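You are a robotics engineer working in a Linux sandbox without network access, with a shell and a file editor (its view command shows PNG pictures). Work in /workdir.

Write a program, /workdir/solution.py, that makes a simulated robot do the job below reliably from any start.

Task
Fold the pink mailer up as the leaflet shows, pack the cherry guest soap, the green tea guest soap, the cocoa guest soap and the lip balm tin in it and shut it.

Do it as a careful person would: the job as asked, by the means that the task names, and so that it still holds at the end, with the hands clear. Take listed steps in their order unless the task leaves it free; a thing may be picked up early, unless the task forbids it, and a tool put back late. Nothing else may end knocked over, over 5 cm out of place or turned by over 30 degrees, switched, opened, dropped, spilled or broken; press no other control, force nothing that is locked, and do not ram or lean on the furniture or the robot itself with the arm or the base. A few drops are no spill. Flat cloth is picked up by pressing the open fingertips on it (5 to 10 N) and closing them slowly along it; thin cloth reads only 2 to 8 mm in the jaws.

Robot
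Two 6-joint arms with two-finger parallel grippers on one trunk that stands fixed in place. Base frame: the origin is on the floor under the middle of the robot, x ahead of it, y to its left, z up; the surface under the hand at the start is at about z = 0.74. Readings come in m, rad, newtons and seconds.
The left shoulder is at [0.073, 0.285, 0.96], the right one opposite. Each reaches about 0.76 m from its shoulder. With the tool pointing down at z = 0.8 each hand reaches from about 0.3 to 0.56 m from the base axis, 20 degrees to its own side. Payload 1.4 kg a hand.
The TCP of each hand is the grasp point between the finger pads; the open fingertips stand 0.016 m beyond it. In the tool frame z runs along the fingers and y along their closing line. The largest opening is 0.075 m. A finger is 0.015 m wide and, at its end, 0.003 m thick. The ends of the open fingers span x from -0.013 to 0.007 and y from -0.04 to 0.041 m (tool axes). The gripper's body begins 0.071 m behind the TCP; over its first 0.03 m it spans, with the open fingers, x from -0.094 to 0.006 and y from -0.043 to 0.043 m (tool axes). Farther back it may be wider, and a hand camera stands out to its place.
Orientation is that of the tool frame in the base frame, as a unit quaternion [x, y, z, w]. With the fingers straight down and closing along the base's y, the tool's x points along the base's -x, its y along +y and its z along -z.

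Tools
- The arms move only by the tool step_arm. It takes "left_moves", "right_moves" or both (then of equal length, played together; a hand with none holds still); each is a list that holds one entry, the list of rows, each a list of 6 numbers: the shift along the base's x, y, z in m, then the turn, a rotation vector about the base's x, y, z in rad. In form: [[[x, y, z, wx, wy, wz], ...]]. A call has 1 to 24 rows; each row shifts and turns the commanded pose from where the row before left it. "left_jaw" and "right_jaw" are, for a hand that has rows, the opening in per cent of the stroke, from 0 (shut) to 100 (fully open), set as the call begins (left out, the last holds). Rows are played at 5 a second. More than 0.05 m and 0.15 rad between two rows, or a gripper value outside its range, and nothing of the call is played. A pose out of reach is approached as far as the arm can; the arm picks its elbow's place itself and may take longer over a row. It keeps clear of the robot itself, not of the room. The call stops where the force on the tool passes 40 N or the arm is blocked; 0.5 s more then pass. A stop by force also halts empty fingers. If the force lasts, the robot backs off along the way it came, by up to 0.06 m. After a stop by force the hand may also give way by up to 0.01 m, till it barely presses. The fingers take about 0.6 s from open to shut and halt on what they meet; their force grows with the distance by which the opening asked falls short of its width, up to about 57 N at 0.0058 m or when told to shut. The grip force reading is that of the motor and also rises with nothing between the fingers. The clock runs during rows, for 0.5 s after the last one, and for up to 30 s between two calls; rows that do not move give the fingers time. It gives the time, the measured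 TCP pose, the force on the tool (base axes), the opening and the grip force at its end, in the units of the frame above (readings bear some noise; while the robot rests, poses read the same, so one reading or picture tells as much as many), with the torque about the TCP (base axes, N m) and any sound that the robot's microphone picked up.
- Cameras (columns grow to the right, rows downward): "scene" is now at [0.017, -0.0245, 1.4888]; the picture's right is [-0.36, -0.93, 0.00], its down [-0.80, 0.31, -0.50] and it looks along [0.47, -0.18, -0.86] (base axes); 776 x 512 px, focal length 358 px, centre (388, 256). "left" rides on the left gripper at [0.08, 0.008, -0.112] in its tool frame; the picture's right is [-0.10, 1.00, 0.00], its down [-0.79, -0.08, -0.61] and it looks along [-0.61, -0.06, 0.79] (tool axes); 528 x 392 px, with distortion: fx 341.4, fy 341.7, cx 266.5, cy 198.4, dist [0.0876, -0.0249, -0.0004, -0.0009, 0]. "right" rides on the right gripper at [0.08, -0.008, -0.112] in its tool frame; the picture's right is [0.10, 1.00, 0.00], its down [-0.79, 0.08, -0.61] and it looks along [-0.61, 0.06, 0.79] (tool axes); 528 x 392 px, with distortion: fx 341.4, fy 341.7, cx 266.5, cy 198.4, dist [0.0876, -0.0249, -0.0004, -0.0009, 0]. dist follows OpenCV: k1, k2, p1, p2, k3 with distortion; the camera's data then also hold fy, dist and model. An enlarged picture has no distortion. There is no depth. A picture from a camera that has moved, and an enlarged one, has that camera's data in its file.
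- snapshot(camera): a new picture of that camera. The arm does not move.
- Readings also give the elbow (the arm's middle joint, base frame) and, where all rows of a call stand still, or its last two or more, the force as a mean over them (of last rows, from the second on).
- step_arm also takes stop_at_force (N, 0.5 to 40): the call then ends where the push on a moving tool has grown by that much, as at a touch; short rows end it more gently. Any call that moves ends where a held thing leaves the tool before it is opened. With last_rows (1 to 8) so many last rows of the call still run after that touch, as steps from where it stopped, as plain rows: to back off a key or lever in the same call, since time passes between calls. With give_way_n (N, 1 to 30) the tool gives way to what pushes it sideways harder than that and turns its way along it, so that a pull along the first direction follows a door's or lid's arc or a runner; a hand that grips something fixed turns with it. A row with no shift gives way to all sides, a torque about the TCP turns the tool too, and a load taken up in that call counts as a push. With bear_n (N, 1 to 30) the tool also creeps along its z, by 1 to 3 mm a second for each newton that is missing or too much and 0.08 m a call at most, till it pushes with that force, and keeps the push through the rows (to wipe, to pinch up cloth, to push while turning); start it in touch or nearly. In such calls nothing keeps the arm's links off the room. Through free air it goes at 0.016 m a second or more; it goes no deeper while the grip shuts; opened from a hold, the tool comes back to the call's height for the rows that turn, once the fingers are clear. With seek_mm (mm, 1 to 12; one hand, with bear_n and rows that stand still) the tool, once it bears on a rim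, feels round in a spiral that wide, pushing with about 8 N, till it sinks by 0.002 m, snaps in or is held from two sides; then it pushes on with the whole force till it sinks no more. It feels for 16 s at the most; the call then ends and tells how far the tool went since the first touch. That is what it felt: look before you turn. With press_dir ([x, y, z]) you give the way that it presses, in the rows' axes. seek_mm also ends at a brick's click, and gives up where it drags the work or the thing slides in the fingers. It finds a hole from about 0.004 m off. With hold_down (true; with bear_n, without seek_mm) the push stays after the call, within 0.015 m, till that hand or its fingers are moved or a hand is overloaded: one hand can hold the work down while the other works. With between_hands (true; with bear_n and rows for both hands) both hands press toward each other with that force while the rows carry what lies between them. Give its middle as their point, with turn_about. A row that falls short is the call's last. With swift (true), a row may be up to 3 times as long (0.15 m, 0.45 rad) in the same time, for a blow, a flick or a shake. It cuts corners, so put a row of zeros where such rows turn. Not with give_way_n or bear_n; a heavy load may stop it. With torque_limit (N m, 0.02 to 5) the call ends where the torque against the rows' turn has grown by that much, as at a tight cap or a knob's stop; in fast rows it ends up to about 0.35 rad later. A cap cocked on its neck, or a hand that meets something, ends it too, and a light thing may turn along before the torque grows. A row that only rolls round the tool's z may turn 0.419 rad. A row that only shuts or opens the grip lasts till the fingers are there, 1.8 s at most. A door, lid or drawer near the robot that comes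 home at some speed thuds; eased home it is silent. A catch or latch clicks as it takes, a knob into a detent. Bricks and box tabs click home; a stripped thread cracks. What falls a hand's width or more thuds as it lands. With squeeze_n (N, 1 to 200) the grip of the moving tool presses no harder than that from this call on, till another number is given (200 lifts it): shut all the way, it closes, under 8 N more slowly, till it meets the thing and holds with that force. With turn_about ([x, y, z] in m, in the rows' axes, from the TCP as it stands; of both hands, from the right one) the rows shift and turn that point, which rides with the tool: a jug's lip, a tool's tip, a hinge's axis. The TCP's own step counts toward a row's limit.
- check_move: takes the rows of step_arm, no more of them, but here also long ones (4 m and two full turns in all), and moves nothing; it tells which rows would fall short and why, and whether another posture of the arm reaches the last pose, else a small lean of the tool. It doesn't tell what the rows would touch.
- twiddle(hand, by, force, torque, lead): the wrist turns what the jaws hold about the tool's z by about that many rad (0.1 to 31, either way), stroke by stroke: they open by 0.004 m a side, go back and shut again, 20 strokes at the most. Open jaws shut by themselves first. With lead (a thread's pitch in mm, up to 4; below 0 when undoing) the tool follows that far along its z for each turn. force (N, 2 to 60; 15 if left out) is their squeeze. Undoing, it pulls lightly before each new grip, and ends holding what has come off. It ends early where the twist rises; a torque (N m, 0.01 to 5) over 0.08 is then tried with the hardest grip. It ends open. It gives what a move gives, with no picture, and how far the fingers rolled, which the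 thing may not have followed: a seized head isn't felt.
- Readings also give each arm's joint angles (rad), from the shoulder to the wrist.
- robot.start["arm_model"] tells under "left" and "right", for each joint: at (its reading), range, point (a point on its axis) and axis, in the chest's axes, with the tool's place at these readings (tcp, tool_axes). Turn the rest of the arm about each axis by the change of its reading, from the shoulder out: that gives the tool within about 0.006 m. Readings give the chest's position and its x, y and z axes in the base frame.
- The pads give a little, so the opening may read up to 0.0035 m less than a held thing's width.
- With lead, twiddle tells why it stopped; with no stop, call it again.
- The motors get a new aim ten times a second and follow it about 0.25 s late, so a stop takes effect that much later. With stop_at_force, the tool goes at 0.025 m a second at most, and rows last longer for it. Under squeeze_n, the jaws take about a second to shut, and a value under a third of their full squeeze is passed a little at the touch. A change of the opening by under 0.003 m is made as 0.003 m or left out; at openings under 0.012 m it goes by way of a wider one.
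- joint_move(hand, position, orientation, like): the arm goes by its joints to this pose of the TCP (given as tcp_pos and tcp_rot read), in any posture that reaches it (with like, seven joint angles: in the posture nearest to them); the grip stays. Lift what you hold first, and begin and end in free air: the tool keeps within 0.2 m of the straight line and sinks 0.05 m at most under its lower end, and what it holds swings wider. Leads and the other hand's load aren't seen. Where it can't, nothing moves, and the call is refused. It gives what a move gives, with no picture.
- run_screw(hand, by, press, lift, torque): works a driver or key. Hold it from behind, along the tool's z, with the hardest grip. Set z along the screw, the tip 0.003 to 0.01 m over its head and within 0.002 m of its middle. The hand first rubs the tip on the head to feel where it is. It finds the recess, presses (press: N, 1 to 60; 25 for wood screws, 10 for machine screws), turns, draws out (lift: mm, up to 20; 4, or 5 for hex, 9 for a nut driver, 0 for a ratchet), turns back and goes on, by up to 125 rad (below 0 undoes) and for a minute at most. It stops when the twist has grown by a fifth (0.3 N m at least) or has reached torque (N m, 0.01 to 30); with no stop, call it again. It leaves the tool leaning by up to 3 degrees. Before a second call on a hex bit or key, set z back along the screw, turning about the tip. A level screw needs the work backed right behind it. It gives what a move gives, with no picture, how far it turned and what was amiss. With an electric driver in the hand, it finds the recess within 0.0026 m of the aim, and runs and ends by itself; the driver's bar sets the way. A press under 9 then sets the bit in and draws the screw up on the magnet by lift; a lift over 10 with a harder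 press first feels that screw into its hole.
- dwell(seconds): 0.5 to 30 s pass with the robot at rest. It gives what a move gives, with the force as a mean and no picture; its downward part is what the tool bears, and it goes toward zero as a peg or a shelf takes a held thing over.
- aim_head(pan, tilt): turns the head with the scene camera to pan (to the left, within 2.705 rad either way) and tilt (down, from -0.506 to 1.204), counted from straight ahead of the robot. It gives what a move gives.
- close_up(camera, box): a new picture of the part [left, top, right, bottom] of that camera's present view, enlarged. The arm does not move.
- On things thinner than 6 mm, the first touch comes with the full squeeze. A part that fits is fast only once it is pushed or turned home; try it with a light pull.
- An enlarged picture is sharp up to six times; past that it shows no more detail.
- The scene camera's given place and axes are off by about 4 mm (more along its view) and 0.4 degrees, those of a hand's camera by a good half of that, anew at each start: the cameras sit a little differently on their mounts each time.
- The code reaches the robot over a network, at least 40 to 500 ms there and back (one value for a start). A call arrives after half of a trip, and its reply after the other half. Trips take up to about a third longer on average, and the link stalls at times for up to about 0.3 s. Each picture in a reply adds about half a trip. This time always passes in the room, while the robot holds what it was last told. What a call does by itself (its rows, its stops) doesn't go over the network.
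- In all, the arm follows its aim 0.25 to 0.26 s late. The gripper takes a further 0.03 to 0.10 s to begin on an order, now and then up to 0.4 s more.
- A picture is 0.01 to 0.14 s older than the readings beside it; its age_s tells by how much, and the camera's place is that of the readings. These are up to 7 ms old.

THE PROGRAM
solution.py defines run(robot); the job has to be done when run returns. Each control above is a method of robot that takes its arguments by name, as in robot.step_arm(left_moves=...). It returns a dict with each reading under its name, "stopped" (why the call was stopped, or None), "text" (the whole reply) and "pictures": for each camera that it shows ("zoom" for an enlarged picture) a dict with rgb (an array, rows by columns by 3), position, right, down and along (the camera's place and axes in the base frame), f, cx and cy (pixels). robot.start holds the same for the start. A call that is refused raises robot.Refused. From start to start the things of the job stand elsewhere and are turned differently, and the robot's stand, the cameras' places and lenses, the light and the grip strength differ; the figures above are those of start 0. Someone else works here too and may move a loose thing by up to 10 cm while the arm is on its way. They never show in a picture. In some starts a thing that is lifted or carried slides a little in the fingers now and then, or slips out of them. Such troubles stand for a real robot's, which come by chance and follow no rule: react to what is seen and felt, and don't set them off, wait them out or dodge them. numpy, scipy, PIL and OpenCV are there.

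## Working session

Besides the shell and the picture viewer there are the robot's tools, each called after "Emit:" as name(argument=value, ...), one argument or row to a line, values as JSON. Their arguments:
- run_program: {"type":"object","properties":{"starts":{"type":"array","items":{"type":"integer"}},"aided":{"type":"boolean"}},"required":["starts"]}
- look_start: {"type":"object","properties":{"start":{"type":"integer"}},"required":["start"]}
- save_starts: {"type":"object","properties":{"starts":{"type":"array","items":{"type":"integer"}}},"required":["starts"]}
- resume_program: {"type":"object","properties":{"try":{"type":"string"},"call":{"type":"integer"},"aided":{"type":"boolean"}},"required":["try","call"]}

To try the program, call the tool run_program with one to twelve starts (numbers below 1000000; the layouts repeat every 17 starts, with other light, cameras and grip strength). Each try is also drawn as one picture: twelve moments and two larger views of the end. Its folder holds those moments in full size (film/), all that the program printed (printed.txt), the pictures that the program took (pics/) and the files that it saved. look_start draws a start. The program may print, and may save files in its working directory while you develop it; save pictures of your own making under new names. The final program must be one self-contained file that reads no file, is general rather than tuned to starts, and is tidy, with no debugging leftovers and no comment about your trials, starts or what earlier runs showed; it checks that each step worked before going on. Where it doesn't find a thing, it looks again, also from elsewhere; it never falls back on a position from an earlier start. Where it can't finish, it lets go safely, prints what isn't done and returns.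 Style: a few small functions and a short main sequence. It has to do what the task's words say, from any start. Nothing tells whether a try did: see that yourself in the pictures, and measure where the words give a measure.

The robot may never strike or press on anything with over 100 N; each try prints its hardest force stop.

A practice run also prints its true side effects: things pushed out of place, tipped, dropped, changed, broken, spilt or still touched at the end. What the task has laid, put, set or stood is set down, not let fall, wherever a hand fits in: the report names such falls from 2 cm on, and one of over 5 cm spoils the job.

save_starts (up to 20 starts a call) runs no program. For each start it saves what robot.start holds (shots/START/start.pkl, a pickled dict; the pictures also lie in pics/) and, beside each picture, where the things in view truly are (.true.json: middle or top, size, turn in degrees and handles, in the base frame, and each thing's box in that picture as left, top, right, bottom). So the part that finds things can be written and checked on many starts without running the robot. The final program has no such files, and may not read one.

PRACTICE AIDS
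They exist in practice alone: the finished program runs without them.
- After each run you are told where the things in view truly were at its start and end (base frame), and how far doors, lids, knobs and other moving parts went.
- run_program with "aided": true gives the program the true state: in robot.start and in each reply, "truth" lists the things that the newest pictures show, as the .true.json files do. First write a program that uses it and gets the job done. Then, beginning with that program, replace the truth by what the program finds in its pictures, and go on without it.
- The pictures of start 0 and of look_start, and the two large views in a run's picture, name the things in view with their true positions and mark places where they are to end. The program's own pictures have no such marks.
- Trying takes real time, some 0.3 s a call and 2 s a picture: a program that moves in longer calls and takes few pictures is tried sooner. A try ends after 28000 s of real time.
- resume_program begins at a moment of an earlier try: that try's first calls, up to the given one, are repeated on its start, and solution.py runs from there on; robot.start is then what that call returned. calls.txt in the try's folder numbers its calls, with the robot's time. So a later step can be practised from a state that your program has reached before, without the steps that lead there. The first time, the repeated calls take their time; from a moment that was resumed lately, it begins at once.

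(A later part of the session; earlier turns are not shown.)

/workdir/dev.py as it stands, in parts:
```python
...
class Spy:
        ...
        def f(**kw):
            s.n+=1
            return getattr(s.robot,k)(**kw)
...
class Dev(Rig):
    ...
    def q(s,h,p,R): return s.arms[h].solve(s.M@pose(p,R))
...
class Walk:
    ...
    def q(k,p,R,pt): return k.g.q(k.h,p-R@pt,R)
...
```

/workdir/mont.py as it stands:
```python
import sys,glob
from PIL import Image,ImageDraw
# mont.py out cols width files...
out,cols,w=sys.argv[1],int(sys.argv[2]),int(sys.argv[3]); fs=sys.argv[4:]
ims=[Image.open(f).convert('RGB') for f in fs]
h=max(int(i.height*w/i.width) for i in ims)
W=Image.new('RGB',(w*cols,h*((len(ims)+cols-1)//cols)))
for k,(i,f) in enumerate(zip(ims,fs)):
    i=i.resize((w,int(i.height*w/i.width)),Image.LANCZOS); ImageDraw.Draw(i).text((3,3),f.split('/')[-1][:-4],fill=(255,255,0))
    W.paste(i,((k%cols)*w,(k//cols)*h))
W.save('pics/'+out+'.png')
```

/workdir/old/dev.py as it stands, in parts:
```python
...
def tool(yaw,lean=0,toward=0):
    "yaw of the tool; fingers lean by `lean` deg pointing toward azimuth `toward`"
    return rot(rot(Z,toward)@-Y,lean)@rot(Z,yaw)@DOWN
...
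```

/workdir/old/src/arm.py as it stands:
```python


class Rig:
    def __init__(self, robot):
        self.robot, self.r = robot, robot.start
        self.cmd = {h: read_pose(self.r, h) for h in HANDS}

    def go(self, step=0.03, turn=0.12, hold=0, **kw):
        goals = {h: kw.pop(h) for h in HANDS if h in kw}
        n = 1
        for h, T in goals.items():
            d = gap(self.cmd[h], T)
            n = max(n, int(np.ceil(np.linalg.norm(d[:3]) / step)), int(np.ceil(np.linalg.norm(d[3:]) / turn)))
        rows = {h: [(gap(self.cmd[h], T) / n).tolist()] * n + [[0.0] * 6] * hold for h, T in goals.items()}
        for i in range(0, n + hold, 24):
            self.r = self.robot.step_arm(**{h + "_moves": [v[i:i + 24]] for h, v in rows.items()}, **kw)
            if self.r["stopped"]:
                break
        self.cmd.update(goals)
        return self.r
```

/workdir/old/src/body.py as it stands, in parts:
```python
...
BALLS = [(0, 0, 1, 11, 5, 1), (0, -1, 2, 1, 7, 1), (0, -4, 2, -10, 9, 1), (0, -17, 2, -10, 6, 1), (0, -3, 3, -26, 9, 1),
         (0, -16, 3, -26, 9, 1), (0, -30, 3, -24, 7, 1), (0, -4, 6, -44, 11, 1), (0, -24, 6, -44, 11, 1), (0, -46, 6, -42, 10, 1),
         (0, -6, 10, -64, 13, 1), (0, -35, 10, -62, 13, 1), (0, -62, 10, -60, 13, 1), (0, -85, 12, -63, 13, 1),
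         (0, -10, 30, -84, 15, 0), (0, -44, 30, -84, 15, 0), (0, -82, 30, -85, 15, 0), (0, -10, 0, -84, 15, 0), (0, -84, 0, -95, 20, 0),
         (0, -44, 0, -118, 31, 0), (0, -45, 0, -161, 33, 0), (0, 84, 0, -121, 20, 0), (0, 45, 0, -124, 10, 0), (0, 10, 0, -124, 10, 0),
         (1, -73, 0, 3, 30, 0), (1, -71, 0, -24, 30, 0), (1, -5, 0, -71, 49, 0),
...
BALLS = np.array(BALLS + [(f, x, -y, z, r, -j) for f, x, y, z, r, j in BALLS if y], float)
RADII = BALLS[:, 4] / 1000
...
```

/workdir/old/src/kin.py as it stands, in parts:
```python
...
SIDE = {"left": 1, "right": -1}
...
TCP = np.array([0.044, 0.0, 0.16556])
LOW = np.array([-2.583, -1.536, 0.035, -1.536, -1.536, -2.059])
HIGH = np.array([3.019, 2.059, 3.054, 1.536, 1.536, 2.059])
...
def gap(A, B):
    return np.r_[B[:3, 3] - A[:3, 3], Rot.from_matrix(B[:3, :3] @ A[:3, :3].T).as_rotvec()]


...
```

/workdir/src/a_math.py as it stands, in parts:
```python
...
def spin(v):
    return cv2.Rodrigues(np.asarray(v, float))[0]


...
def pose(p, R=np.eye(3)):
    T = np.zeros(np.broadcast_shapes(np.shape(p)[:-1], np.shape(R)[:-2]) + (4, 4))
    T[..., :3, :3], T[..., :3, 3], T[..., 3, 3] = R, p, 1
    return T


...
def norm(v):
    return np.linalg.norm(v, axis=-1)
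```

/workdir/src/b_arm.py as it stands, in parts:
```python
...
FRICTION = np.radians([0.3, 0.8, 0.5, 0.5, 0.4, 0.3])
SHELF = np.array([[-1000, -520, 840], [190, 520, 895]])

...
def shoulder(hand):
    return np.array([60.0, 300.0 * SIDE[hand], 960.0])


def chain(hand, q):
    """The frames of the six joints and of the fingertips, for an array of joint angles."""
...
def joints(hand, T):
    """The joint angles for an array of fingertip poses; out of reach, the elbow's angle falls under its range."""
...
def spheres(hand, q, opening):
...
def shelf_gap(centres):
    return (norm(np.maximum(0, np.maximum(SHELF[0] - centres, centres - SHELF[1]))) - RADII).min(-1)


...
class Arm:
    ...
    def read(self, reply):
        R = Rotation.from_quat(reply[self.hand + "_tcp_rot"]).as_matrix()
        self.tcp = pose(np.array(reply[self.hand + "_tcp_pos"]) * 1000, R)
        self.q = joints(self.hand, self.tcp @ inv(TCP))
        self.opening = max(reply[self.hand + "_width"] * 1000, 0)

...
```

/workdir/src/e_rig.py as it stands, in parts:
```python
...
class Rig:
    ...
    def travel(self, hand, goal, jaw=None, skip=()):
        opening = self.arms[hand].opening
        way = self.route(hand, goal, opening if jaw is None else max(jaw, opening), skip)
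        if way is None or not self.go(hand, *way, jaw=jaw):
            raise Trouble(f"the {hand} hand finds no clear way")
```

View /workdir/pics/m.png

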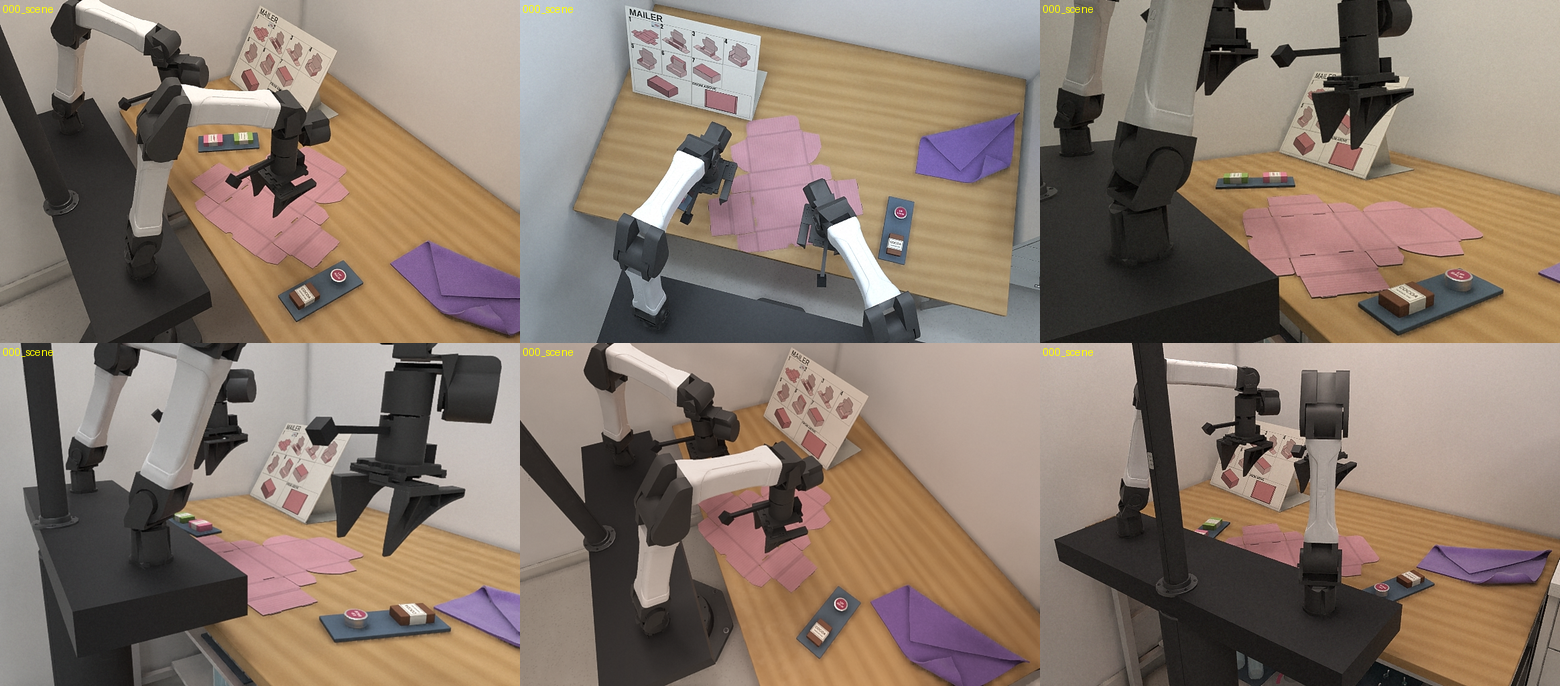

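```bash
cd /workdir; cat > /tmp/t8.py <<'E'
exec(open('/workdir/dev.py').read())
for r in ('061','062'):
    st=pickle.load(open(f'/workdir/runs/{r}_start14/states.pkl','rb'))[67]; q=st[0]['right']['q']
    c=spheres('right',q,0); d=norm(np.maximum(0,np.maximum(SHELF[0]-c,c-SHELF[1])))-RADII
    print(np.degrees(q)); 
    for i in np.argsort(d)[:4]: print(BALLS[i],c[i],d[i])
    fr=chain('right',q); print([f[:3,3] for f in fr])
E
python3 /tmp/t8.py; grep -n "^67\|^66" runs/062_start14/calls.txt | cut -c1-300
```

```text
[-43.9  42.4 122.5  50.5 -67.8 -72.3]
[   6.   45.    0. -140.   10.    0.] [ 208.5 -434.3  812. ] 23.52976767422544
[   6.   84.    0. -137.   20.    0.] [ 178.9 -421.5  789.9] 30.12420654296875
[   6.   10.    0. -140.   10.    0.] [ 236.3 -443.6  831.1] 37.184576846662274
[   6.  -45.    0. -177.   33.    0.] [ 262.2 -488.5  872.4] 39.1600341796875
[array([  60., -300.,  960.]), array([  74.4, -313.9,  960. ]), array([ 202.4, -437.3, 1155. ]), array([ 290.3, -522. ,  934.3]), array([ 259.2, -492. ,  873.3]), array([ 259.2, -492. ,  873.3]), array([ 312.2, -331.7,  793.3])]
[-40.   38.8 126.4  46.2 -63.2 -71.6]
[   6.   45.    0. -140.   10.    0.] [ 208.2 -425.8  814.6] 21.214839182874876
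[   6.   84.    0. -137.   20.    0.] [ 177.4 -418.2  791.7] 28.3402099609375
[   6.   10.    0. -140.   10.    0.] [ 236.8 -430.3  834.2] 37.19489530455682
[   6.  -45.    0. -177.   33.    0.] [ 267.3 -468.2  879.2] 44.302398681640625
[array([  60., -300.,  960.]), array([  75.3, -312.9,  960. ]), array([ 202. , -419.3, 1165.6]), array([ 294.5, -496.9,  944.2]), array([ 264.7, -471.9,  880.4]), array([ 264.7, -471.9,  880.4]), array([ 300.2, -314.7,  785.8])]
66:66 90.5 s step_arm
67:67 96.5 s step_arm
```

```bash
cd /workdir; cat > solution.py <<'E'
exec(open('/workdir/dev.py').read())
import re
def run(robot):
    g=Dev(robot,14); g.M=None; g.clutter={}; rng=np.random.default_rng(1); out=[]
    for h in SIDE: g.travel(h,joints(h,pose([400,400*SIDE[h],920],tool(0))),jaw=0)
    row=lambda A,B:(gap(A@TCP,B@TCP)*[.001,.001,.001,1,1,1]).tolist()
    ok=lambda h,T:(np.minimum(joints(h,T)-LOW,HIGH-joints(h,T)).min()>.1)
    while len(out)<420:
        h=('left','right')[len(out)%2]; s=SIDE[h]; H=chain(h,g.arms[h].aim)[6]
        T=pose([450,s*rng.uniform(-80,430),rng.uniform(743,860)],tool(rng.uniform(-180,180),rng.uniform(0,80),rng.uniform(-120,120)))
        xs=np.arange(450,150,-3.); Ts=pose(np.c_[xs,np.tile(T[1:3,3],(len(xs),1))],T[:3,:3]); q=joints(h,Ts); c=spheres(h,q,0); d=shelf_gap(c)
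        if d[0]<56 or d.min()>0: continue
        i=np.argmax(d<55)
        if i+26>len(xs) or not ok(h,Ts[max(i-15,0):i+26]) or (c[i,:,2]-RADII).min()<736: continue
        B=Ts[max(i-15,0)]; gp=gap(H,B); mid=np.array([pose(H[:3,3]+f*gp[:3],spin(f*gp[3:])@H[:3,:3]) for f in np.linspace(0,1,15)])
        if not ok(h,mid) or shelf_gap(spheres(h,joints(h,mid),0)).min()<45: continue
        t=robot.check_move(**{h+'_moves':[[row(H,B),row(B,Ts[i])]+[[-.0035,0,0,0,0,0]]*22]})['text']
        out.append((h,Ts[i],t))
    pickle.dump(out,open('probe.pkl','wb'))
E
```

```text
(no output)
```

Emit:
run_program(
  starts=[14],
)

```text
start 14: the program crashed; ended at 4 s after 1 calls; force stops 0; side effects: none; picture: runs/063_start14/film.png
truly, at the start (base frame, m): pink mailer middle [0.412, -0.109, 0.741], turned -109.0 degrees; cherry guest soap middle [0.509, 0.232, 0.757], turned 64.0 degrees; pink mailer inside top [0.416, -0.11, 0.743], turned -109.0 degrees; green tea guest soap middle [0.419, 0.276, 0.757], turned 64.0 degrees; cocoa guest soap middle [0.371, -0.4, 0.757], turned -90.0 degrees; lip balm tin middle [0.471, -0.4, 0.757], turned -90.0 degrees; pink mailer right outer wall middle [0.367, -0.236, 0.741], turned to 0.0 degrees (shut 90.0, open 0.0); pink mailer right wall top middle [0.356, -0.269, 0.741], turned to 0.0 degrees (shut 90.0, open 0.0); pink mailer right inner wall middle [0.344, -0.302, 0.741], turned to 0.0 degrees (shut 90.0, open 0.0); pink mailer right back ear middle [0.458, -0.261, 0.741], turned to 0.0 degrees (shut 90.0, open 0.0); pink mailer right front ear middle [0.28, -0.199, 0.741], turned to -0.0 degrees (shut 90.0, open 0.0); sample board middle [0.421, -0.4, 0.744], turned -90.0 degrees; pink mailer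 back wall middle [0.502, -0.14, 0.741], turned to -0.0 degrees (shut 90.0, open 0.0); pink mailer front wall middle [0.322, -0.077, 0.741], turned to 0.0 degrees (shut 90.0, open 0.0); pink mailer right lid wing middle [0.554, -0.281, 0.741], turned to 0.0 degrees (shut 90.0, open 0.0); pink mailer left front ear middle [0.365, 0.044, 0.741], turned to -0.0 degrees (shut 90.0, open 0.0)
truly, at the end (base frame, m): pink mailer middle [0.412, -0.109, 0.741], turned -109.0 degrees; cherry guest soap middle [0.509, 0.232, 0.757], turned 64.0 degrees; pink mailer inside top [0.416, -0.11, 0.743], turned -109.0 degrees; green tea guest soap middle [0.419, 0.276, 0.757], turned 64.0 degrees; cocoa guest soap middle [0.371, -0.4, 0.757], turned -90.0 degrees; lip balm tin middle [0.471, -0.4, 0.757], turned -90.0 degrees; pink mailer right outer wall middle [0.367, -0.236, 0.741], turned to 0.0 degrees (shut 90.0, open 0.0); pink mailer right wall top middle [0.356, -0.269, 0.741], turned to 0.0 degrees (shut 90.0, open 0.0); pink mailer right inner wall middle [0.344, -0.302, 0.741], turned to 0.0 degrees (shut 90.0, open 0.0); pink mailer right back ear middle [0.458, -0.261, 0.741], turned to 0.0 degrees (shut 90.0, open 0.0); pink mailer right front ear middle [0.28, -0.199, 0.741], turned to -0.0 degrees (shut 90.0, open 0.0); order board middle [0.464, 0.254, 0.744], turned 64.0 degrees; sample board middle [0.421, -0.4, 0.744], turned -90.0 degrees; pink mailer back wall middle [0.502, -0.14, 0.741], turned to -0.0 degrees (shut 90.0, open 0.0); pink mailer front wall middle [0.322, -0.077, 0.741], turned to 0.0 degrees (shut 90.0, open 0.0); pink mailer right lid wing middle [0.554, -0.281, 0.741], turned to 0.0 degrees (shut 90.0, open 0.0)
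truly, parts that move: pink mailer right outer wall turns from 90 (shut) to 0 (open) degrees: 0 at the start, 0 to 0 on the way, 0 at the end; pink mailer right wall top turns from 90 (shut) to 0 (open) degrees: 0 at the start, 0 to 0 on the way, 0 at the end; pink mailer right inner wall turns from 90 (shut) to 0 (open) degrees: 0 at the start, 0 to 0 on the way, 0 at the end; pink mailer right back ear turns from 90 (shut) to 0 (open) degrees: 0 at the start, 0 to 0 on the way, 0 at the end; pink mailer right front ear turns from 90 (shut) to 0 (open) degrees: -0 at the start, -0 to -0 on the way, -0 at the end; pink mailer back wall turns from 90 (shut) to 0 (open) degrees: -0 at the start, -0 to -0 on the way, -0 at the end; pink mailer front wall turns from 90 (shut) to 0 (open) degrees: 0 at the start, 0 to 0 on the way, 0 at the end; pink mailer right lid wing turns from 90 (shut) to 0 (open) degrees: 0 at the start, 0 to 0 on the way, 0 at the end
Traceback (most recent call last):
  File "solution.py", line 5, in run
    for h in SIDE: g.travel(h,joints(h,pose([400,400*SIDE[h],920],tool(0))),jaw=0)
                   ~~~~~~~~^^^^^^^^^^^^^^^^^^^^^^^^^^^^^^^^^^^^^^^^^^^^^^^^^^^^^^^
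  File "/workdir/src/e_rig.py", line 112, in travel
    if way is None or not self.go(hand, *way, jaw=jaw):
                          ~~~~~~~^^^^^^^^^^^^^^^^^^^^^
  File "/workdir/src/e_rig.py", line 73, in go
    return self.play({hand: path or [self.arms[hand].aim]}, **options)
           ~~~~~~~~~^^^^^^^^^^^^^^^^^^^^^^^^^^^^^^^^^^^^^^^^^^^^^^^^^^
  File "<string>", line 51, in play
  File "<string>", line 41, in note
  File "<string>", line 41, in <genexpr>
  File "<string>", line 39, in at
  File "/workdir/src/a_math.py", line 37, in inv
    return pose(-T[:3, :3].T @ T[:3, 3], T[:3, :3].T)
                 ~^^^^^^^^
TypeError: 'NoneType' object is not subscriptable
```

```bash
cd /workdir; cat > fitbody.py <<'E'
exec(open('/workdir/dev.py').read())
import re
out=pickle.load(open(sorted(glob.glob('/workdir/runs/*/probe.pkl'))[-1],'rb'))
print(out[0][2][:400])
Q=[]
for h,T,t in out:
    m=re.search(r'\(row (\d+): the arm would meet ([^;]*)',t)
    if not m or int(m[1])<4: continue
    Q.append((h,joints(h,pose([-3.5*(int(m[1])-2.5),0,0])@T),m[2]))
print(len(Q),len(out),set(q[2] for q in Q))
C=np.array([spheres(h,q,0) for h,q,_ in Q]); pickle.dump(Q,open('/tmp/Q.pkl','wb'))
d=norm(np.maximum(0,np.maximum(SHELF[0]-C,C-SHELF[1])))-RADII; i=d.argmin(1); dm=d.min(1)
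print(np.percentile(dm,[0,5,25,50,75,95,100]))
for k in np.unique(i): print(BALLS[k],(i==k).sum(),np.percentile(dm[i==k],[0,25,50,75,100]))
for n in np.argsort(-dm)[:14]: print(round(dm[n]),BALLS[i[n]][:4],C[n,i[n]],'cam',C[n,21])
E
python3 fitbody.py
```

```text
('left', array([[ 0.3,  0.9,  0. ,  0.5],
       [ 0.8, -0.3, -0.6,  0. ],
       [-0.5,  0.2, -0.8,  0.8],
       [ 0. ,  0. ,  0. ,  1. ]]), array([[ 0.3,  0.9, -0. ,  0.5],
       [ 0.8, -0.3, -0.6,  0. ],
       [-0.5,  0.2, -0.8,  0.8],
       [ 0. ,  0. ,  0. ,  1. ]]), 0, array([[-0.8, -0.6, -0. ,  0.3],
       [-0.6,  0.8,  0.1, -0.4],
       [-0. ,  0.1, -1. ,  0.9],
       [ 0. ,  0. ,  0. ,  1. ]]), array([[-0.8, -0.6, -0. ,  0.3],
       [-0.6,  0.8,  0.1, -0. ],
       [-0. ,  0.1, -1. ,  0.9],
       [ 0. ,  0. ,  0. ,  1. ]]), 'body; short by 0.0 m and 0.0 | 7')Traceback (most recent call last):
  File "/workdir/fitbody.py", line 6, in <module>
    for h,T,t in out:
        ^^^^^
ValueError: too many values to unpack (expected 3)
```

```bash
cd /workdir; sed -i 's/g.M=None; g.clutter={};/g.clutter={};/' solution.py
```

```text
(no output)
```

Emit:
run_program(
  starts=[14],
  aided=true,
)

```text
start 14: the program ran to its end; ended at 57 s after 422 calls; force stops 0; side effects: none; picture: runs/064_start14/film.png
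truly, at the start (base frame, m): pink mailer middle [0.412, -0.109, 0.741], turned -109.0 degrees; cherry guest soap middle [0.509, 0.232, 0.757], turned 64.0 degrees; pink mailer inside top [0.416, -0.11, 0.743], turned -109.0 degrees; green tea guest soap middle [0.419, 0.276, 0.757], turned 64.0 degrees; cocoa guest soap middle [0.371, -0.4, 0.757], turned -90.0 degrees; lip balm tin middle [0.471, -0.4, 0.757], turned -90.0 degrees; pink mailer right outer wall middle [0.367, -0.236, 0.741], turned to 0.0 degrees (shut 90.0, open 0.0); pink mailer right wall top middle [0.356, -0.269, 0.741], turned to 0.0 degrees (shut 90.0, open 0.0); pink mailer right inner wall middle [0.344, -0.302, 0.741], turned to 0.0 degrees (shut 90.0, open 0.0); pink mailer right back ear middle [0.458, -0.261, 0.741], turned to 0.0 degrees (shut 90.0, open 0.0); pink mailer right front ear middle [0.28, -0.199, 0.741], turned to -0.0 degrees (shut 90.0, open 0.0); sample board middle [0.421, -0.4, 0.744], turned -90.0 degrees; pink mailer back wall middle [0.502, -0.14, 0.741], turned to -0.0 degrees (shut 90.0, open 0.0); pink mailer front wall middle [0.322, -0.077, 0.741], turned to 0.0 degrees (shut 90.0, open 0.0); pink mailer right lid wing middle [0.554, -0.281, 0.741], turned to 0.0 degrees (shut 90.0, open 0.0); pink mailer left front ear middle [0.365, 0.044, 0.741], turned to -0.0 degrees (shut 90.0, open 0.0)
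truly, at the end (base frame, m): pink mailer middle [0.412, -0.109, 0.741], turned -109.0 degrees; cherry guest soap middle [0.509, 0.232, 0.757], turned 64.0 degrees; pink mailer inside top [0.416, -0.11, 0.743], turned -109.0 degrees; green tea guest soap middle [0.419, 0.276, 0.757], turned 64.0 degrees; cocoa guest soap middle [0.371, -0.4, 0.757], turned -90.0 degrees; lip balm tin middle [0.471, -0.4, 0.757], turned -90.0 degrees; sample board middle [0.421, -0.4, 0.744], turned -90.0 degrees; pink mailer right inner wall middle [0.344, -0.302, 0.741], turned to 0.0 degrees (shut 90.0, open 0.0); pink mailer right wall top middle [0.356, -0.269, 0.741], turned to 0.0 degrees (shut 90.0, open 0.0); order board middle [0.464, 0.254, 0.744], turned 64.0 degrees; pink mailer right back ear middle [0.458, -0.261, 0.741], turned to 0.0 degrees (shut 90.0, open 0.0); pink mailer right outer wall middle [0.367, -0.236, 0.741], turned to 0.0 degrees (shut 90.0, open 0.0); pink mailer right lid wing middle [0.554, -0.281, 0.741], turned to 0.0 degrees (shut 90.0, open 0.0); pink mailer right front ear middle [0.28, -0.199, 0.741], turned to -0.0 degrees (shut 90.0, open 0.0); pink mailer back wall middle [0.502, -0.14, 0.741], turned to -0.0 degrees (shut 90.0, open 0.0); pink mailer lid middle [0.591, -0.171, 0.741], turned to 0.0 degrees (shut 90.0, open 0.0)
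truly, parts that move: pink mailer right outer wall turns from 90 (shut) to 0 (open) degrees: 0 at the start, 0 to 0 on the way, 0 at the end; pink mailer right wall top turns from 90 (shut) to 0 (open) degrees: 0 at the start, 0 to 0 on the way, 0 at the end; pink mailer right inner wall turns from 90 (shut) to 0 (open) degrees: 0 at the start, 0 to 0 on the way, 0 at the end; pink mailer right back ear turns from 90 (shut) to 0 (open) degrees: 0 at the start, 0 to 0 on the way, 0 at the end; pink mailer right front ear turns from 90 (shut) to 0 (open) degrees: -0 at the start, -0 to -0 on the way, -0 at the end; pink mailer back wall turns from 90 (shut) to 0 (open) degrees: -0 at the start, -0 to -0 on the way, -0 at the end; pink mailer front wall turns from 90 (shut) to 0 (open) degrees: 0 at the start, 0 to 0 on the way, 0 at the end; pink mailer right lid wing turns from 90 (shut) to 0 (open) degrees: 0 at the start, 0 to 0 on the way, 0 at the end
```

```bash
cd /workdir; python3 fitbody.py
```

```text
every row is in reach
17 420 {"the robot's body"}
[-20.  -20.  -12.    3.8  17.3  25.7  31.4]
[  6.  -1.   2. -15.   7.   1.] 1 [15.3 15.3 15.3 15.3 15.3]
[  6.  -4.   2. -26.   9.   1.] 1 [-9. -9. -9. -9. -9.]
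[   6.  -10.   30. -100.   15.    0.] 2 [-12.  -3.   6.  15.  24.]
[   6.  -44.   30. -100.   15.    0.] 1 [8.5 8.5 8.5 8.5 8.5]
[   6.  -45.    0. -177.   33.    0.] 2 [ 7.9 11.5 15.1 18.7 22.3]
[   6.   84.    0. -137.   20.    0.] 3 [-20.  -20.  -20.    5.7  31.4]
[   6.   45.    0. -140.   10.    0.] 4 [-6.3 -3.3  0.8  7.2 17.3]
[ 3. -5.  0.  4. 49.  0.] 1 [24.3 24.3 24.3 24.3 24.3]
[   6.  -10.  -30. -100.   15.    0.] 2 [-14.2 -14.2 -14.1 -14.  -14. ]
31 [   6.   84.    0. -137.] [ 184.2 -101.5  788.6] cam [ 184.2 -101.5  788.6]
24 [ 3. -5.  0.  4.] [ 263.3 -328.4  890.5] cam [ 165.2 -267.2  786. ]
24 [   6.  -10.   30. -100.] [224.1 342.5 914. ] cam [142.4 303.6 968.2]
22 [   6.  -45.    0. -177.] [245.3  27.2 892.9] cam [177.3  36.6 776.6]
17 [   6.   45.    0. -140.] [205.7  76.  817.7] cam [178.4  91.7 794.4]
15 [  6.  -1.   2. -15.] [212.3 219.7 848.8] cam [132.3 254.9 969.1]
8 [   6.  -44.   30. -100.] [ 203.4 -243.2  820.8] cam [ 321.6 -260.7  886.9]
8 [   6.  -45.    0. -177.] [230.7 -46.7 898.8] cam [176.2  24.9 798. ]
4 [   6.   45.    0. -140.] [203.8  74.6 840.5] cam [186.6  57.3 809.9]
-2 [   6.   45.    0. -140.] [196.9  53.3 836.6] cam [179.6  68.7 805.1]
-6 [   6.   45.    0. -140.] [ 193.7 -106.   842.3] cam [ 179.2 -111.4  806.4]
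-9 [  6.  -4.   2. -26.] [ 183.9 -221.   885. ] cam [ 124.6 -303.8  983.4]
-12 [   6.  -10.   30. -100.] [ 193.  -302.6  872.6] cam [ 166.  -358.6  787.5]
-14 [   6.  -10.  -30. -100.] [ 191.  -275.8  888.4] cam [ 141.2 -263.3  980.4]
```

```bash
cd /workdir; cat > /tmp/t9.py <<'E'
exec(open('/workdir/dev.py').read())
import re,collections
out=pickle.load(open(sorted(glob.glob('/workdir/runs/*/probe.pkl'))[-1],'rb'))
print(collections.Counter(re.sub(r'[\d.]+','#',t)[:150] for _,_,t in out).most_common(6))
D=[]
for h,T,t in out:
    if 'every row' in t:
        c=spheres(h,joints(h,pose([-77,0,0])@T),0); d=norm(np.maximum(0,np.maximum(SHELF[0]-c,c-SHELF[1])))-RADII; i=d.argmin(); D.append((i,c[i,0]-RADII[i],c[i,2]))
D=np.array(D)
for k in np.unique(D[:,0]).astype(int): print(BALLS[k],(D[:,0]==k).sum(),np.percentile(D[D[:,0]==k,1],[0,50,100]),np.percentile(D[D[:,0]==k,2],[0,50,100]))
print([t[:300] for _,_,t in out if 'every' not in t][:4])
E
python3 /tmp/t9.py
```

```text
[('every row is in reach', 403), ("right hand would fall short: row # (row #: the arm would meet the robot's body; short by # m and # rad; no clear posture reaches the last pose from he", 6), ("left hand would fall short: row # (row #: the arm would meet the robot's body; short by # m and # rad; no clear posture reaches the last pose from her", 2), ("left hand would fall short: row #, #, # (row #: the arm would meet the robot's body; short by # m and # rad; no clear posture reaches the last pose fr", 2), ("right hand would fall short: row #, #, # (row #: the arm would meet the robot's body; short by # m and # rad; no clear posture reaches the last pose f", 2), ("right hand would fall short: row #, #, #, #, #, # (row #: the arm would meet the robot's body; short by # m and # rad; no clear posture reaches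 the la", 1)]
[  6.  -1.   2. -15.   7.   1.] 1 [205. 205. 205.] [862.4 862.4 862.4]
[  6.  -4.   2. -26.   9.   1.] 21 [168.3 172.7 189.3] [845.5 877.2 885.5]
[  6.  -3.   3. -42.   9.   1.] 2 [183.1 186.5 189.9] [889.2 894.1 899. ]
[  6. -30.   3. -40.   7.   1.] 3 [183.4 185.9 195.2] [884.5 898.9 900.6]
[  6.  -4.   6. -60.  11.   1.] 6 [175.8 200.9 227.2] [857.  894.3 912.5]
[  6. -46.   6. -58.  10.   1.] 2 [185.7 190.8 195.9] [904.6 905.8 907. ]
[  6.  -6.  10. -80.  13.   1.] 3 [180.5 220.8 221.9] [901.7 902.9 912.7]
[  6. -62.  10. -76.  13.   1.] 3 [181.9 183.8 188.5] [901.3 905.2 910.2]
[  6. -85.  12. -79.  13.   1.] 6 [170.2 181.1 186.7] [884.4 893.1 905.1]
[   6.  -10.   30. -100.   15.    0.] 24 [163.  171.6 215. ] [844.2 885.  933.3]
[   6.  -44.   30. -100.   15.    0.] 4 [166.6 172.  176.3] [873.4 882.4 888.6]
[   6.  -82.   30. -101.   15.    0.] 12 [164.8 166.3 173.7] [838.5 884.3 912.1]
[   6.  -84.    0. -111.   20.    0.] 4 [171.9 174.9 181. ] [844.7 859.9 879.8]
[   6.  -45.    0. -177.   33.    0.] 29 [158.9 174.9 197. ] [868.1 895.8 945. ]
[   6.   84.    0. -137.   20.    0.] 184 [136.8 165.9 182.4] [805.5 885.3 955.4]
[   6.   45.    0. -140.   10.    0.] 11 [184.6 189.5 199.4] [827.8 836.9 906.2]
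[ 3. -5.  0.  4. 49.  0.] 7 [152.4 162.1 189.3] [895.4 934.6 952. ]
[ 6.  0. -1. -5.  5. -1.] 2 [189.  199.6 210.1] [839.8 848.3 856.8]
[  6.  -4.  -6. -60.  11.  -1.] 5 [177.5 195.9 220.1] [882.1 890.1 912.9]
[  6. -46.  -6. -58.  10.  -1.] 3 [186.9 189.2 198.2] [904.  904.9 905. ]
[  6.  -6. -10. -80.  13.  -1.] 4 [182.7 196.6 208.8] [882.7 903.9 904.7]
[  6. -62. -10. -76.  13.  -1.] 2 [183.1 184.5 185.9] [908.4 909.3 910.1]
[  6. -85. -12. -79.  13.  -1.] 3 [176.4 178.5 184. ] [877.4 887.2 911.9]
[   6.  -10.  -30. -100.   15.    0.] 25 [164.8 177.2 210.2] [828.3 892.7 922.6]
[   6.  -44.  -30. -100.   15.    0.] 15 [165.7 175.9 202.5] [839.1 893.7 914.7]
[   6.  -82.  -30. -101.   15.    0.] 22 [164.7 166.9 200.3] [834.5 877.  906.5]
["right hand would fall short: row 24 (row 24: the arm would meet the robot's body; short by 0.005 m and 0.0 rad; no clear posture reaches the last pose from here; it does with the tool turned by [-0.14, 0.105, -0.192] rad about the base axes)", "right hand would fall short: row 19, 20, 21, 22, 23, 24 (row 19: the arm would meet the robot's body; short by 0.005 m and 0.0 rad; no clear posture reaches the last pose from here; it does with the tool turned by [-0.227, 0.052, -0.122] rad about the base axes)", "left hand would fall short: row 24 (row 24: the arm would meet the robot's body; short by 0.005 m and 0.0 rad; no clear posture reaches the last pose from here; it does with the tool turned by [-0.035, 0.192, 0.157] rad about the base axes)", "left hand would fall short: row 22, 23, 24 (row 22: the arm would meet the robot's body; short by 0.006 m and 0.0 rad; no clear posture reaches the last pose from here; it does with the tool turned by [-0.192, 0.175, -0.052] rad about the base axes)"]
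```

```bash
cd /workdir; sed -i 's/i=np.argmax(d<55)/i=np.argmax(d<8)/; s/xs=np.arange(450,150,-3.)/xs=np.arange(450,60,-3.)/; s/B=Ts\[max(i-15,0)\]/B=Ts[max(i-28,0)]/; s/ok(h,Ts\[max(i-15,0):i+26\])/ok(h,Ts[max(i-28,0):i+26])/; s/rng.uniform(743,860)/rng.uniform(720,840)/; s/.min()<736/.min()<715/; s/default_rng(1)/default_rng(2)/' solution.py; sed -i 's/^print(out\[0\].*//' fitbody.py
```

```text
(no output)
```

Emit:
run_program(
  starts=[14],
  aided=true,
)

```text
start 14: the program ran to its end; ended at 57 s after 422 calls; force stops 0; side effects: none; picture: runs/065_start14/film.png
truly, at the start (base frame, m): pink mailer middle [0.412, -0.109, 0.741], turned -109.0 degrees; cherry guest soap middle [0.509, 0.232, 0.757], turned 64.0 degrees; pink mailer inside top [0.416, -0.11, 0.743], turned -109.0 degrees; green tea guest soap middle [0.419, 0.276, 0.757], turned 64.0 degrees; cocoa guest soap middle [0.371, -0.4, 0.757], turned -90.0 degrees; lip balm tin middle [0.471, -0.4, 0.757], turned -90.0 degrees; pink mailer right outer wall middle [0.367, -0.236, 0.741], turned to 0.0 degrees (shut 90.0, open 0.0); pink mailer right wall top middle [0.356, -0.269, 0.741], turned to 0.0 degrees (shut 90.0, open 0.0); pink mailer right inner wall middle [0.344, -0.302, 0.741], turned to 0.0 degrees (shut 90.0, open 0.0); pink mailer right back ear middle [0.458, -0.261, 0.741], turned to 0.0 degrees (shut 90.0, open 0.0); pink mailer right front ear middle [0.28, -0.199, 0.741], turned to -0.0 degrees (shut 90.0, open 0.0); sample board middle [0.421, -0.4, 0.744], turned -90.0 degrees; pink mailer back wall middle [0.502, -0.14, 0.741], turned to -0.0 degrees (shut 90.0, open 0.0); pink mailer front wall middle [0.322, -0.077, 0.741], turned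 to 0.0 degrees (shut 90.0, open 0.0); pink mailer right lid wing middle [0.554, -0.281, 0.741], turned to 0.0 degrees (shut 90.0, open 0.0); pink mailer left front ear middle [0.365, 0.044, 0.741], turned to -0.0 degrees (shut 90.0, open 0.0)
truly, at the end (base frame, m): pink mailer middle [0.412, -0.109, 0.741], turned -109.0 degrees; cherry guest soap middle [0.509, 0.232, 0.757], turned 64.0 degrees; pink mailer inside top [0.416, -0.11, 0.743], turned -109.0 degrees; green tea guest soap middle [0.419, 0.276, 0.757], turned 64.0 degrees; cocoa guest soap middle [0.371, -0.4, 0.757], turned -90.0 degrees; lip balm tin middle [0.471, -0.4, 0.757], turned -90.0 degrees; sample board middle [0.421, -0.4, 0.744], turned -90.0 degrees; pink mailer right inner wall middle [0.344, -0.302, 0.741], turned to 0.0 degrees (shut 90.0, open 0.0); pink mailer right wall top middle [0.356, -0.269, 0.741], turned to 0.0 degrees (shut 90.0, open 0.0); order board middle [0.464, 0.254, 0.744], turned 64.0 degrees; pink mailer right back ear middle [0.458, -0.261, 0.741], turned to 0.0 degrees (shut 90.0, open 0.0); pink mailer right outer wall middle [0.367, -0.236, 0.741], turned to 0.0 degrees (shut 90.0, open 0.0); pink mailer right lid wing middle [0.554, -0.281, 0.741], turned to 0.0 degrees (shut 90.0, open 0.0); pink mailer right front ear middle [0.28, -0.199, 0.741], turned to -0.0 degrees (shut 90.0, open 0.0); pink mailer back wall middle [0.502, -0.14, 0.741], turned to -0.0 degrees (shut 90.0, open 0.0); pink mailer lid middle [0.591, -0.171, 0.741], turned to 0.0 degrees (shut 90.0, open 0.0)
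truly, parts that move: pink mailer right outer wall turns from 90 (shut) to 0 (open) degrees: 0 at the start, 0 to 0 on the way, 0 at the end; pink mailer right wall top turns from 90 (shut) to 0 (open) degrees: 0 at the start, 0 to 0 on the way, 0 at the end; pink mailer right inner wall turns from 90 (shut) to 0 (open) degrees: 0 at the start, 0 to 0 on the way, 0 at the end; pink mailer right back ear turns from 90 (shut) to 0 (open) degrees: 0 at the start, 0 to 0 on the way, 0 at the end; pink mailer right front ear turns from 90 (shut) to 0 (open) degrees: -0 at the start, -0 to -0 on the way, -0 at the end; pink mailer back wall turns from 90 (shut) to 0 (open) degrees: -0 at the start, -0 to -0 on the way, -0 at the end; pink mailer front wall turns from 90 (shut) to 0 (open) degrees: 0 at the start, 0 to 0 on the way, 0 at the end; pink mailer right lid wing turns from 90 (shut) to 0 (open) degrees: 0 at the start, 0 to 0 on the way, 0 at the end
```

```bash
cd /workdir; cat > fitbody.py <<'E'
exec(open('/workdir/dev.py').read())
import re
from PIL import Image,ImageDraw
Q=[];Fr=[]
for f in ('064','065'):
  for h,T,t in pickle.load(open(f'/workdir/runs/{f}_start14/probe.pkl','rb')):
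    m=re.search(r'\(row (\d+): the arm would meet ([^;]*)',t)
    if 'every' in t: Fr.append((h,joints(h,pose([-77,0,0])@T)))
    elif m and int(m[1])>=4: Q.append((h,joints(h,pose([-3.5*(int(m[1])-2.5),0,0])@T)))
print(len(Q),len(Fr))
C=np.array([spheres(h,q,0) for h,q in Q]); D=np.array([spheres(h,q,0) for h,q in Fr]); pickle.dump((Q,Fr,C,D),open('/tmp/Q.pkl','wb'))
im=Image.new('RGB',(1400,900),'white'); d=ImageDraw.Draw(im)
for k,sel in enumerate((lambda c:abs(abs(c[1])-300)>90,lambda c:abs(abs(c[1])-300)<=90)):
    P=lambda x,z:(k*700+(x-50)*3,(1020-z)*3)
    for cc in list(D)+list(C):
        for c,r in zip(cc,RADII):
            if sel(c) and c[0]<270 and abs(c[1])<430: d.ellipse([*P(c[0]-r,c[2]+r),*P(c[0]+r,c[2]-r)],fill=(170,200,255))
    for x in range(60,280,20): d.line([P(x,720),P(x,1020)],fill='gray'); d.text(P(x,1015),str(x),fill='black')
    for z in range(740,1020,20): d.line([P(50,z),P(280,z)],fill='gray'); d.text(P(50,z),str(z),fill='black')
im.save('pics/m.png')
E
python3 fitbody.py
```

```text
336 497
```

View /workdir/pics/m.png

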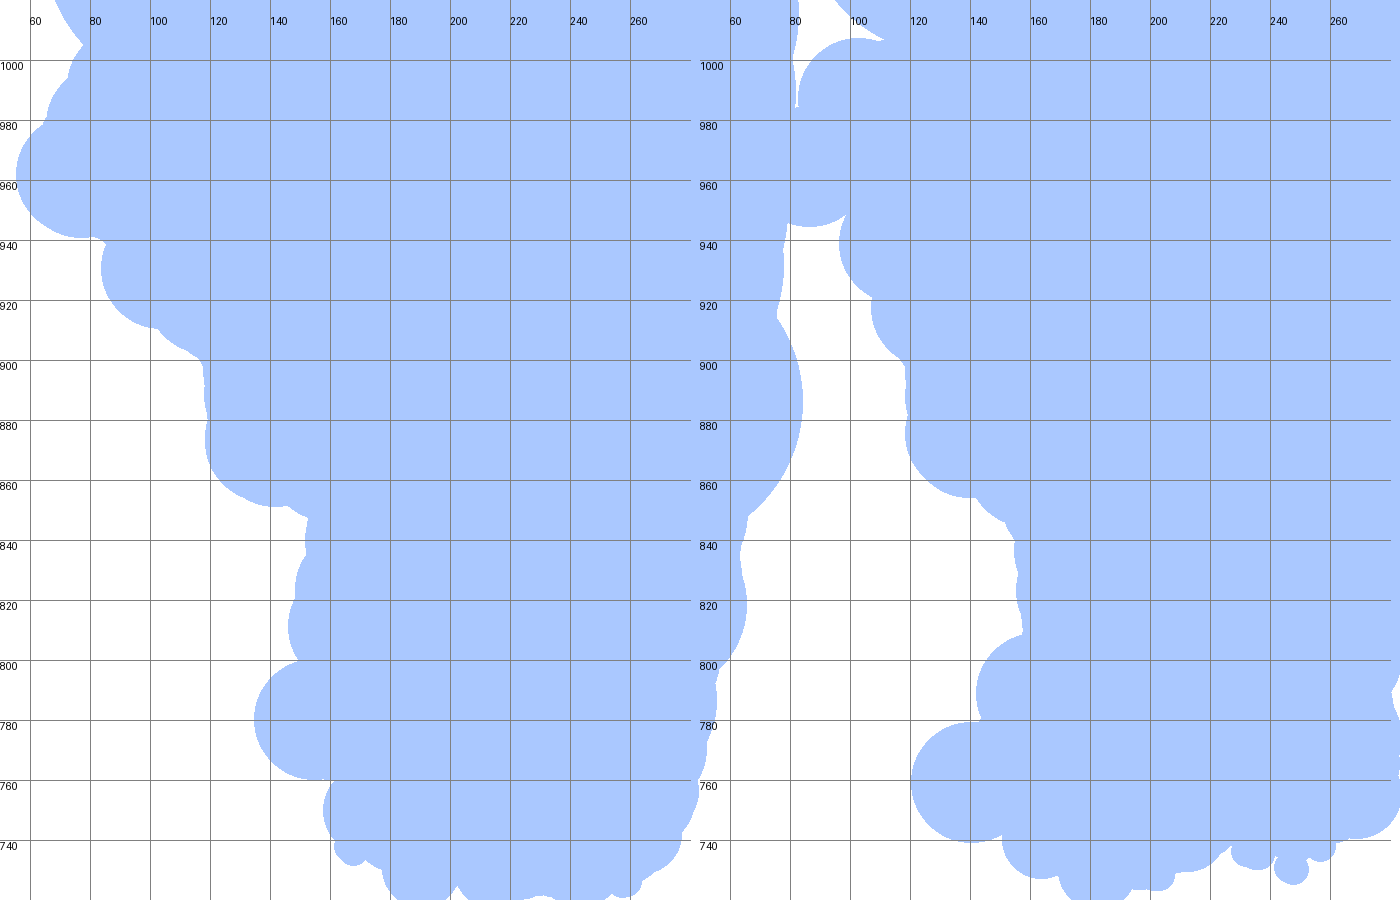

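```bash
cd /workdir; cat > /tmp/t10.py <<'E'
exec(open('/workdir/dev.py').read())
from scipy.optimize import least_squares
from PIL import Image,ImageDraw
Q,Fr,C,D=pickle.load(open('/tmp/Q.pkl','rb'))
def boxes(x): return [np.array([[-1000,-x[6],x[1]],[x[0],x[6],x[2]]]),np.array([[-1000,-x[7],x[4]],[x[3],x[7],x[5]]])]
def dist(c,x): return np.min([(norm(np.maximum(0,np.maximum(b[0]-c,c-b[1])))-RADII) for b in boxes(x)],0)
x0=np.array([125,850,900,160,790,850,450,450.])
r=least_squares(lambda x:np.r_[dist(C,x).min(-1),np.minimum(dist(D,x).min(-1),0),(x-x0)/100],x0,loss='soft_l1',f_scale=2,diff_step=1e-3)
x=r.x; d=dist(C,x); dm=d.min(1); i=d.argmin(1); print(x,np.percentile(dm,[0,5,25,50,75,95,100]),np.percentile(dist(D,x).min(1),[0,5,25]))
for n in np.argsort(-dm)[:10]: print(round(dm[n]),BALLS[i[n]][:4],C[n,i[n]],'cam',C[n,21])
ims=[]
for n in (14,5,12,3):
    c=pickle.load(open(f'/workdir/shots/{n}/start.pkl','rb'))['pictures']['scene']; im=Image.fromarray(c['rgb']); dr=ImageDraw.Draw(im)
    def P(p): q=(np.array(p)-np.array(c['position'])*1e3)@np.array([c['right'],c['down'],c['along']]).T; return tuple(q[:2]/q[2]*c['f']+[c['cx'],c['cy']])
    for b,col in zip(boxes(x),('red','lime')):
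        for z in b[:,2]: dr.line([P((0,b[0,1],z)),P((b[1,0],b[0,1],z)),P((b[1,0],b[1,1],z))],fill=col)
    im.save(f'/tmp/b{n}.png')
E
python3 /tmp/t10.py; python3 mont.py m 2 700 /tmp/b14.png /tmp/b5.png /tmp/b12.png /tmp/b3.png
```

```text
[117.  850.  902.  159.9 803.5 859.9 450.  435.3] [-16.   -8.   -2.8   0.5   2.9   7.6  50.9] [-7.1 -0.8  6. ]
51 [   6.   84.    0. -137.] [142.4 303.6 968.2] cam [142.4 303.6 968.2]
45 [  6.  -1.   2. -15.] [212.3 219.7 848.8] cam [132.3 254.9 969.1]
34 [  6.  -4.   2. -26.] [203.2 387.5 861.1] cam [143.8 319.4 970.2]
21 [  6.  -1.   2. -15.] [ 188.1 -316.9  832.3] cam [ 115.3 -337.9  960.2]
17 [   6.   84.    0. -137.] [137.4 281.7 932.5] cam [137.4 281.7 932.5]
16 [ 6.  0.  1. -5.] [ 180.4 -219.6  863.9] cam [ 124.6 -303.8  983.4]
14 [ 6.  0. -1. -5.] [ 178.6 -214.7  825.1] cam [ 123.2 -245.1  968.2]
12 [   6.   84.    0. -137.] [177.3  36.6 776.6] cam [177.3  36.6 776.6]
10 [   6.  -10.  -30. -100.] [ 171.1 -374.9  882.1] cam [ 145.5 -305.1  956.8]
10 [   6.   45.    0. -140.] [ 179.6 -290.5  803.5] cam [ 160.5 -288.8  769.5]
```

View /workdir/pics/m.png

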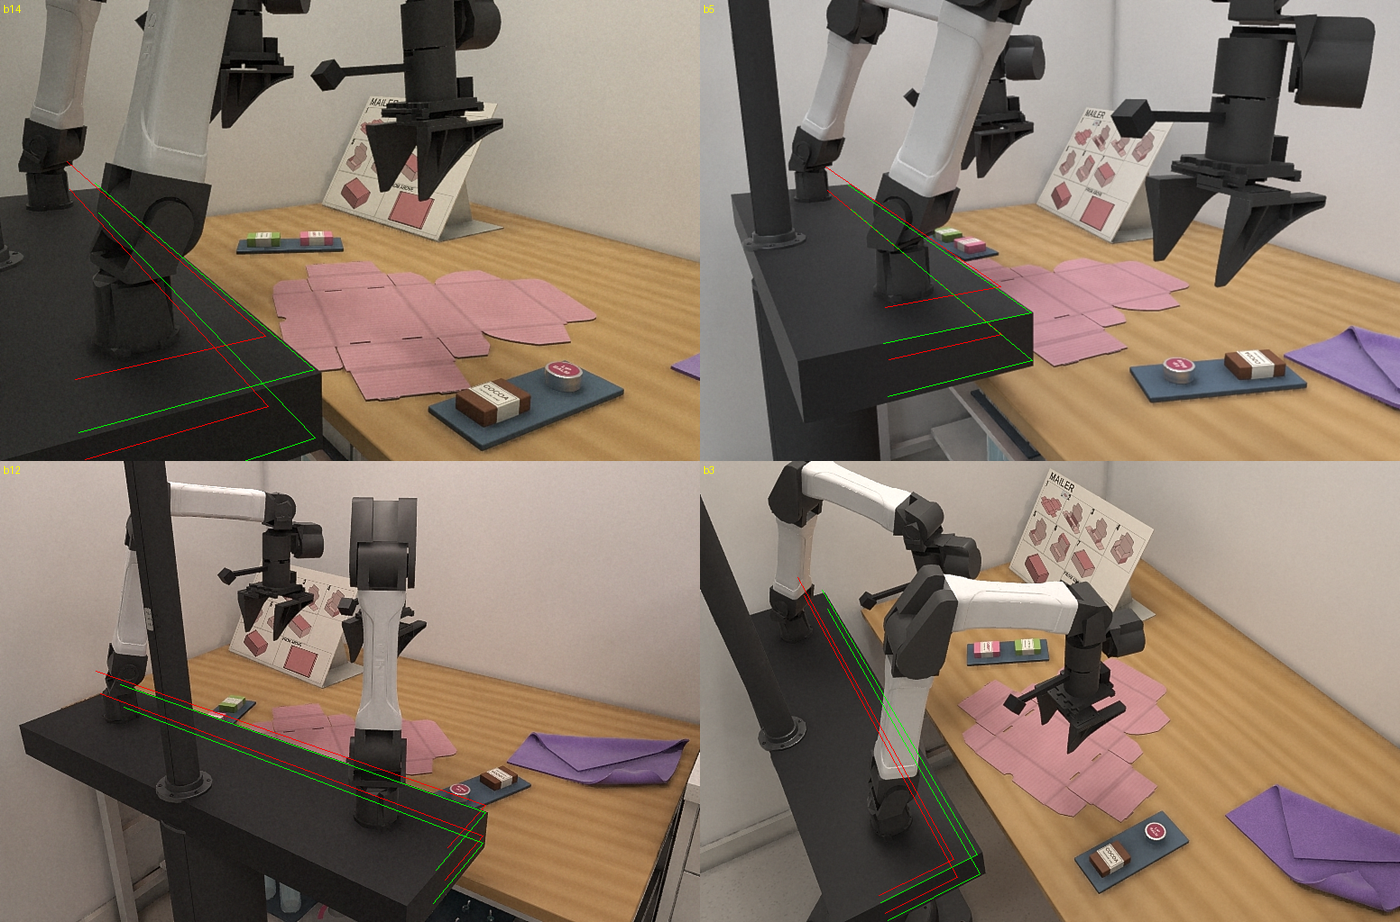

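```bash
cd /workdir; python3 - <<'E'
s=open('src/b_arm.py').read()
s=s.replace("SHELF = np.array([[-1000, -520, 840], [190, 520, 895]])","SHELF = np.array([[-1000, -440, 795], [162, 440, 860]])")
s=s.replace("""    return (norm(np.maximum(0, np.maximum(SHELF[0] - centres, centres - SHELF[1]))) - RADII).min(-1)""",
"""    to_shelf = norm(np.maximum(0, np.maximum(SHELF[0] - centres, centres - SHELF[1])))
    return (np.minimum(to_shelf, norm(abs(centres) - shoulder("left")) - 62) - RADII).min(-1)""")
open('src/b_arm.py','w').write(s)
E
cp runs/062_start14/solution.py solution.py
```

```text
(no output)
```

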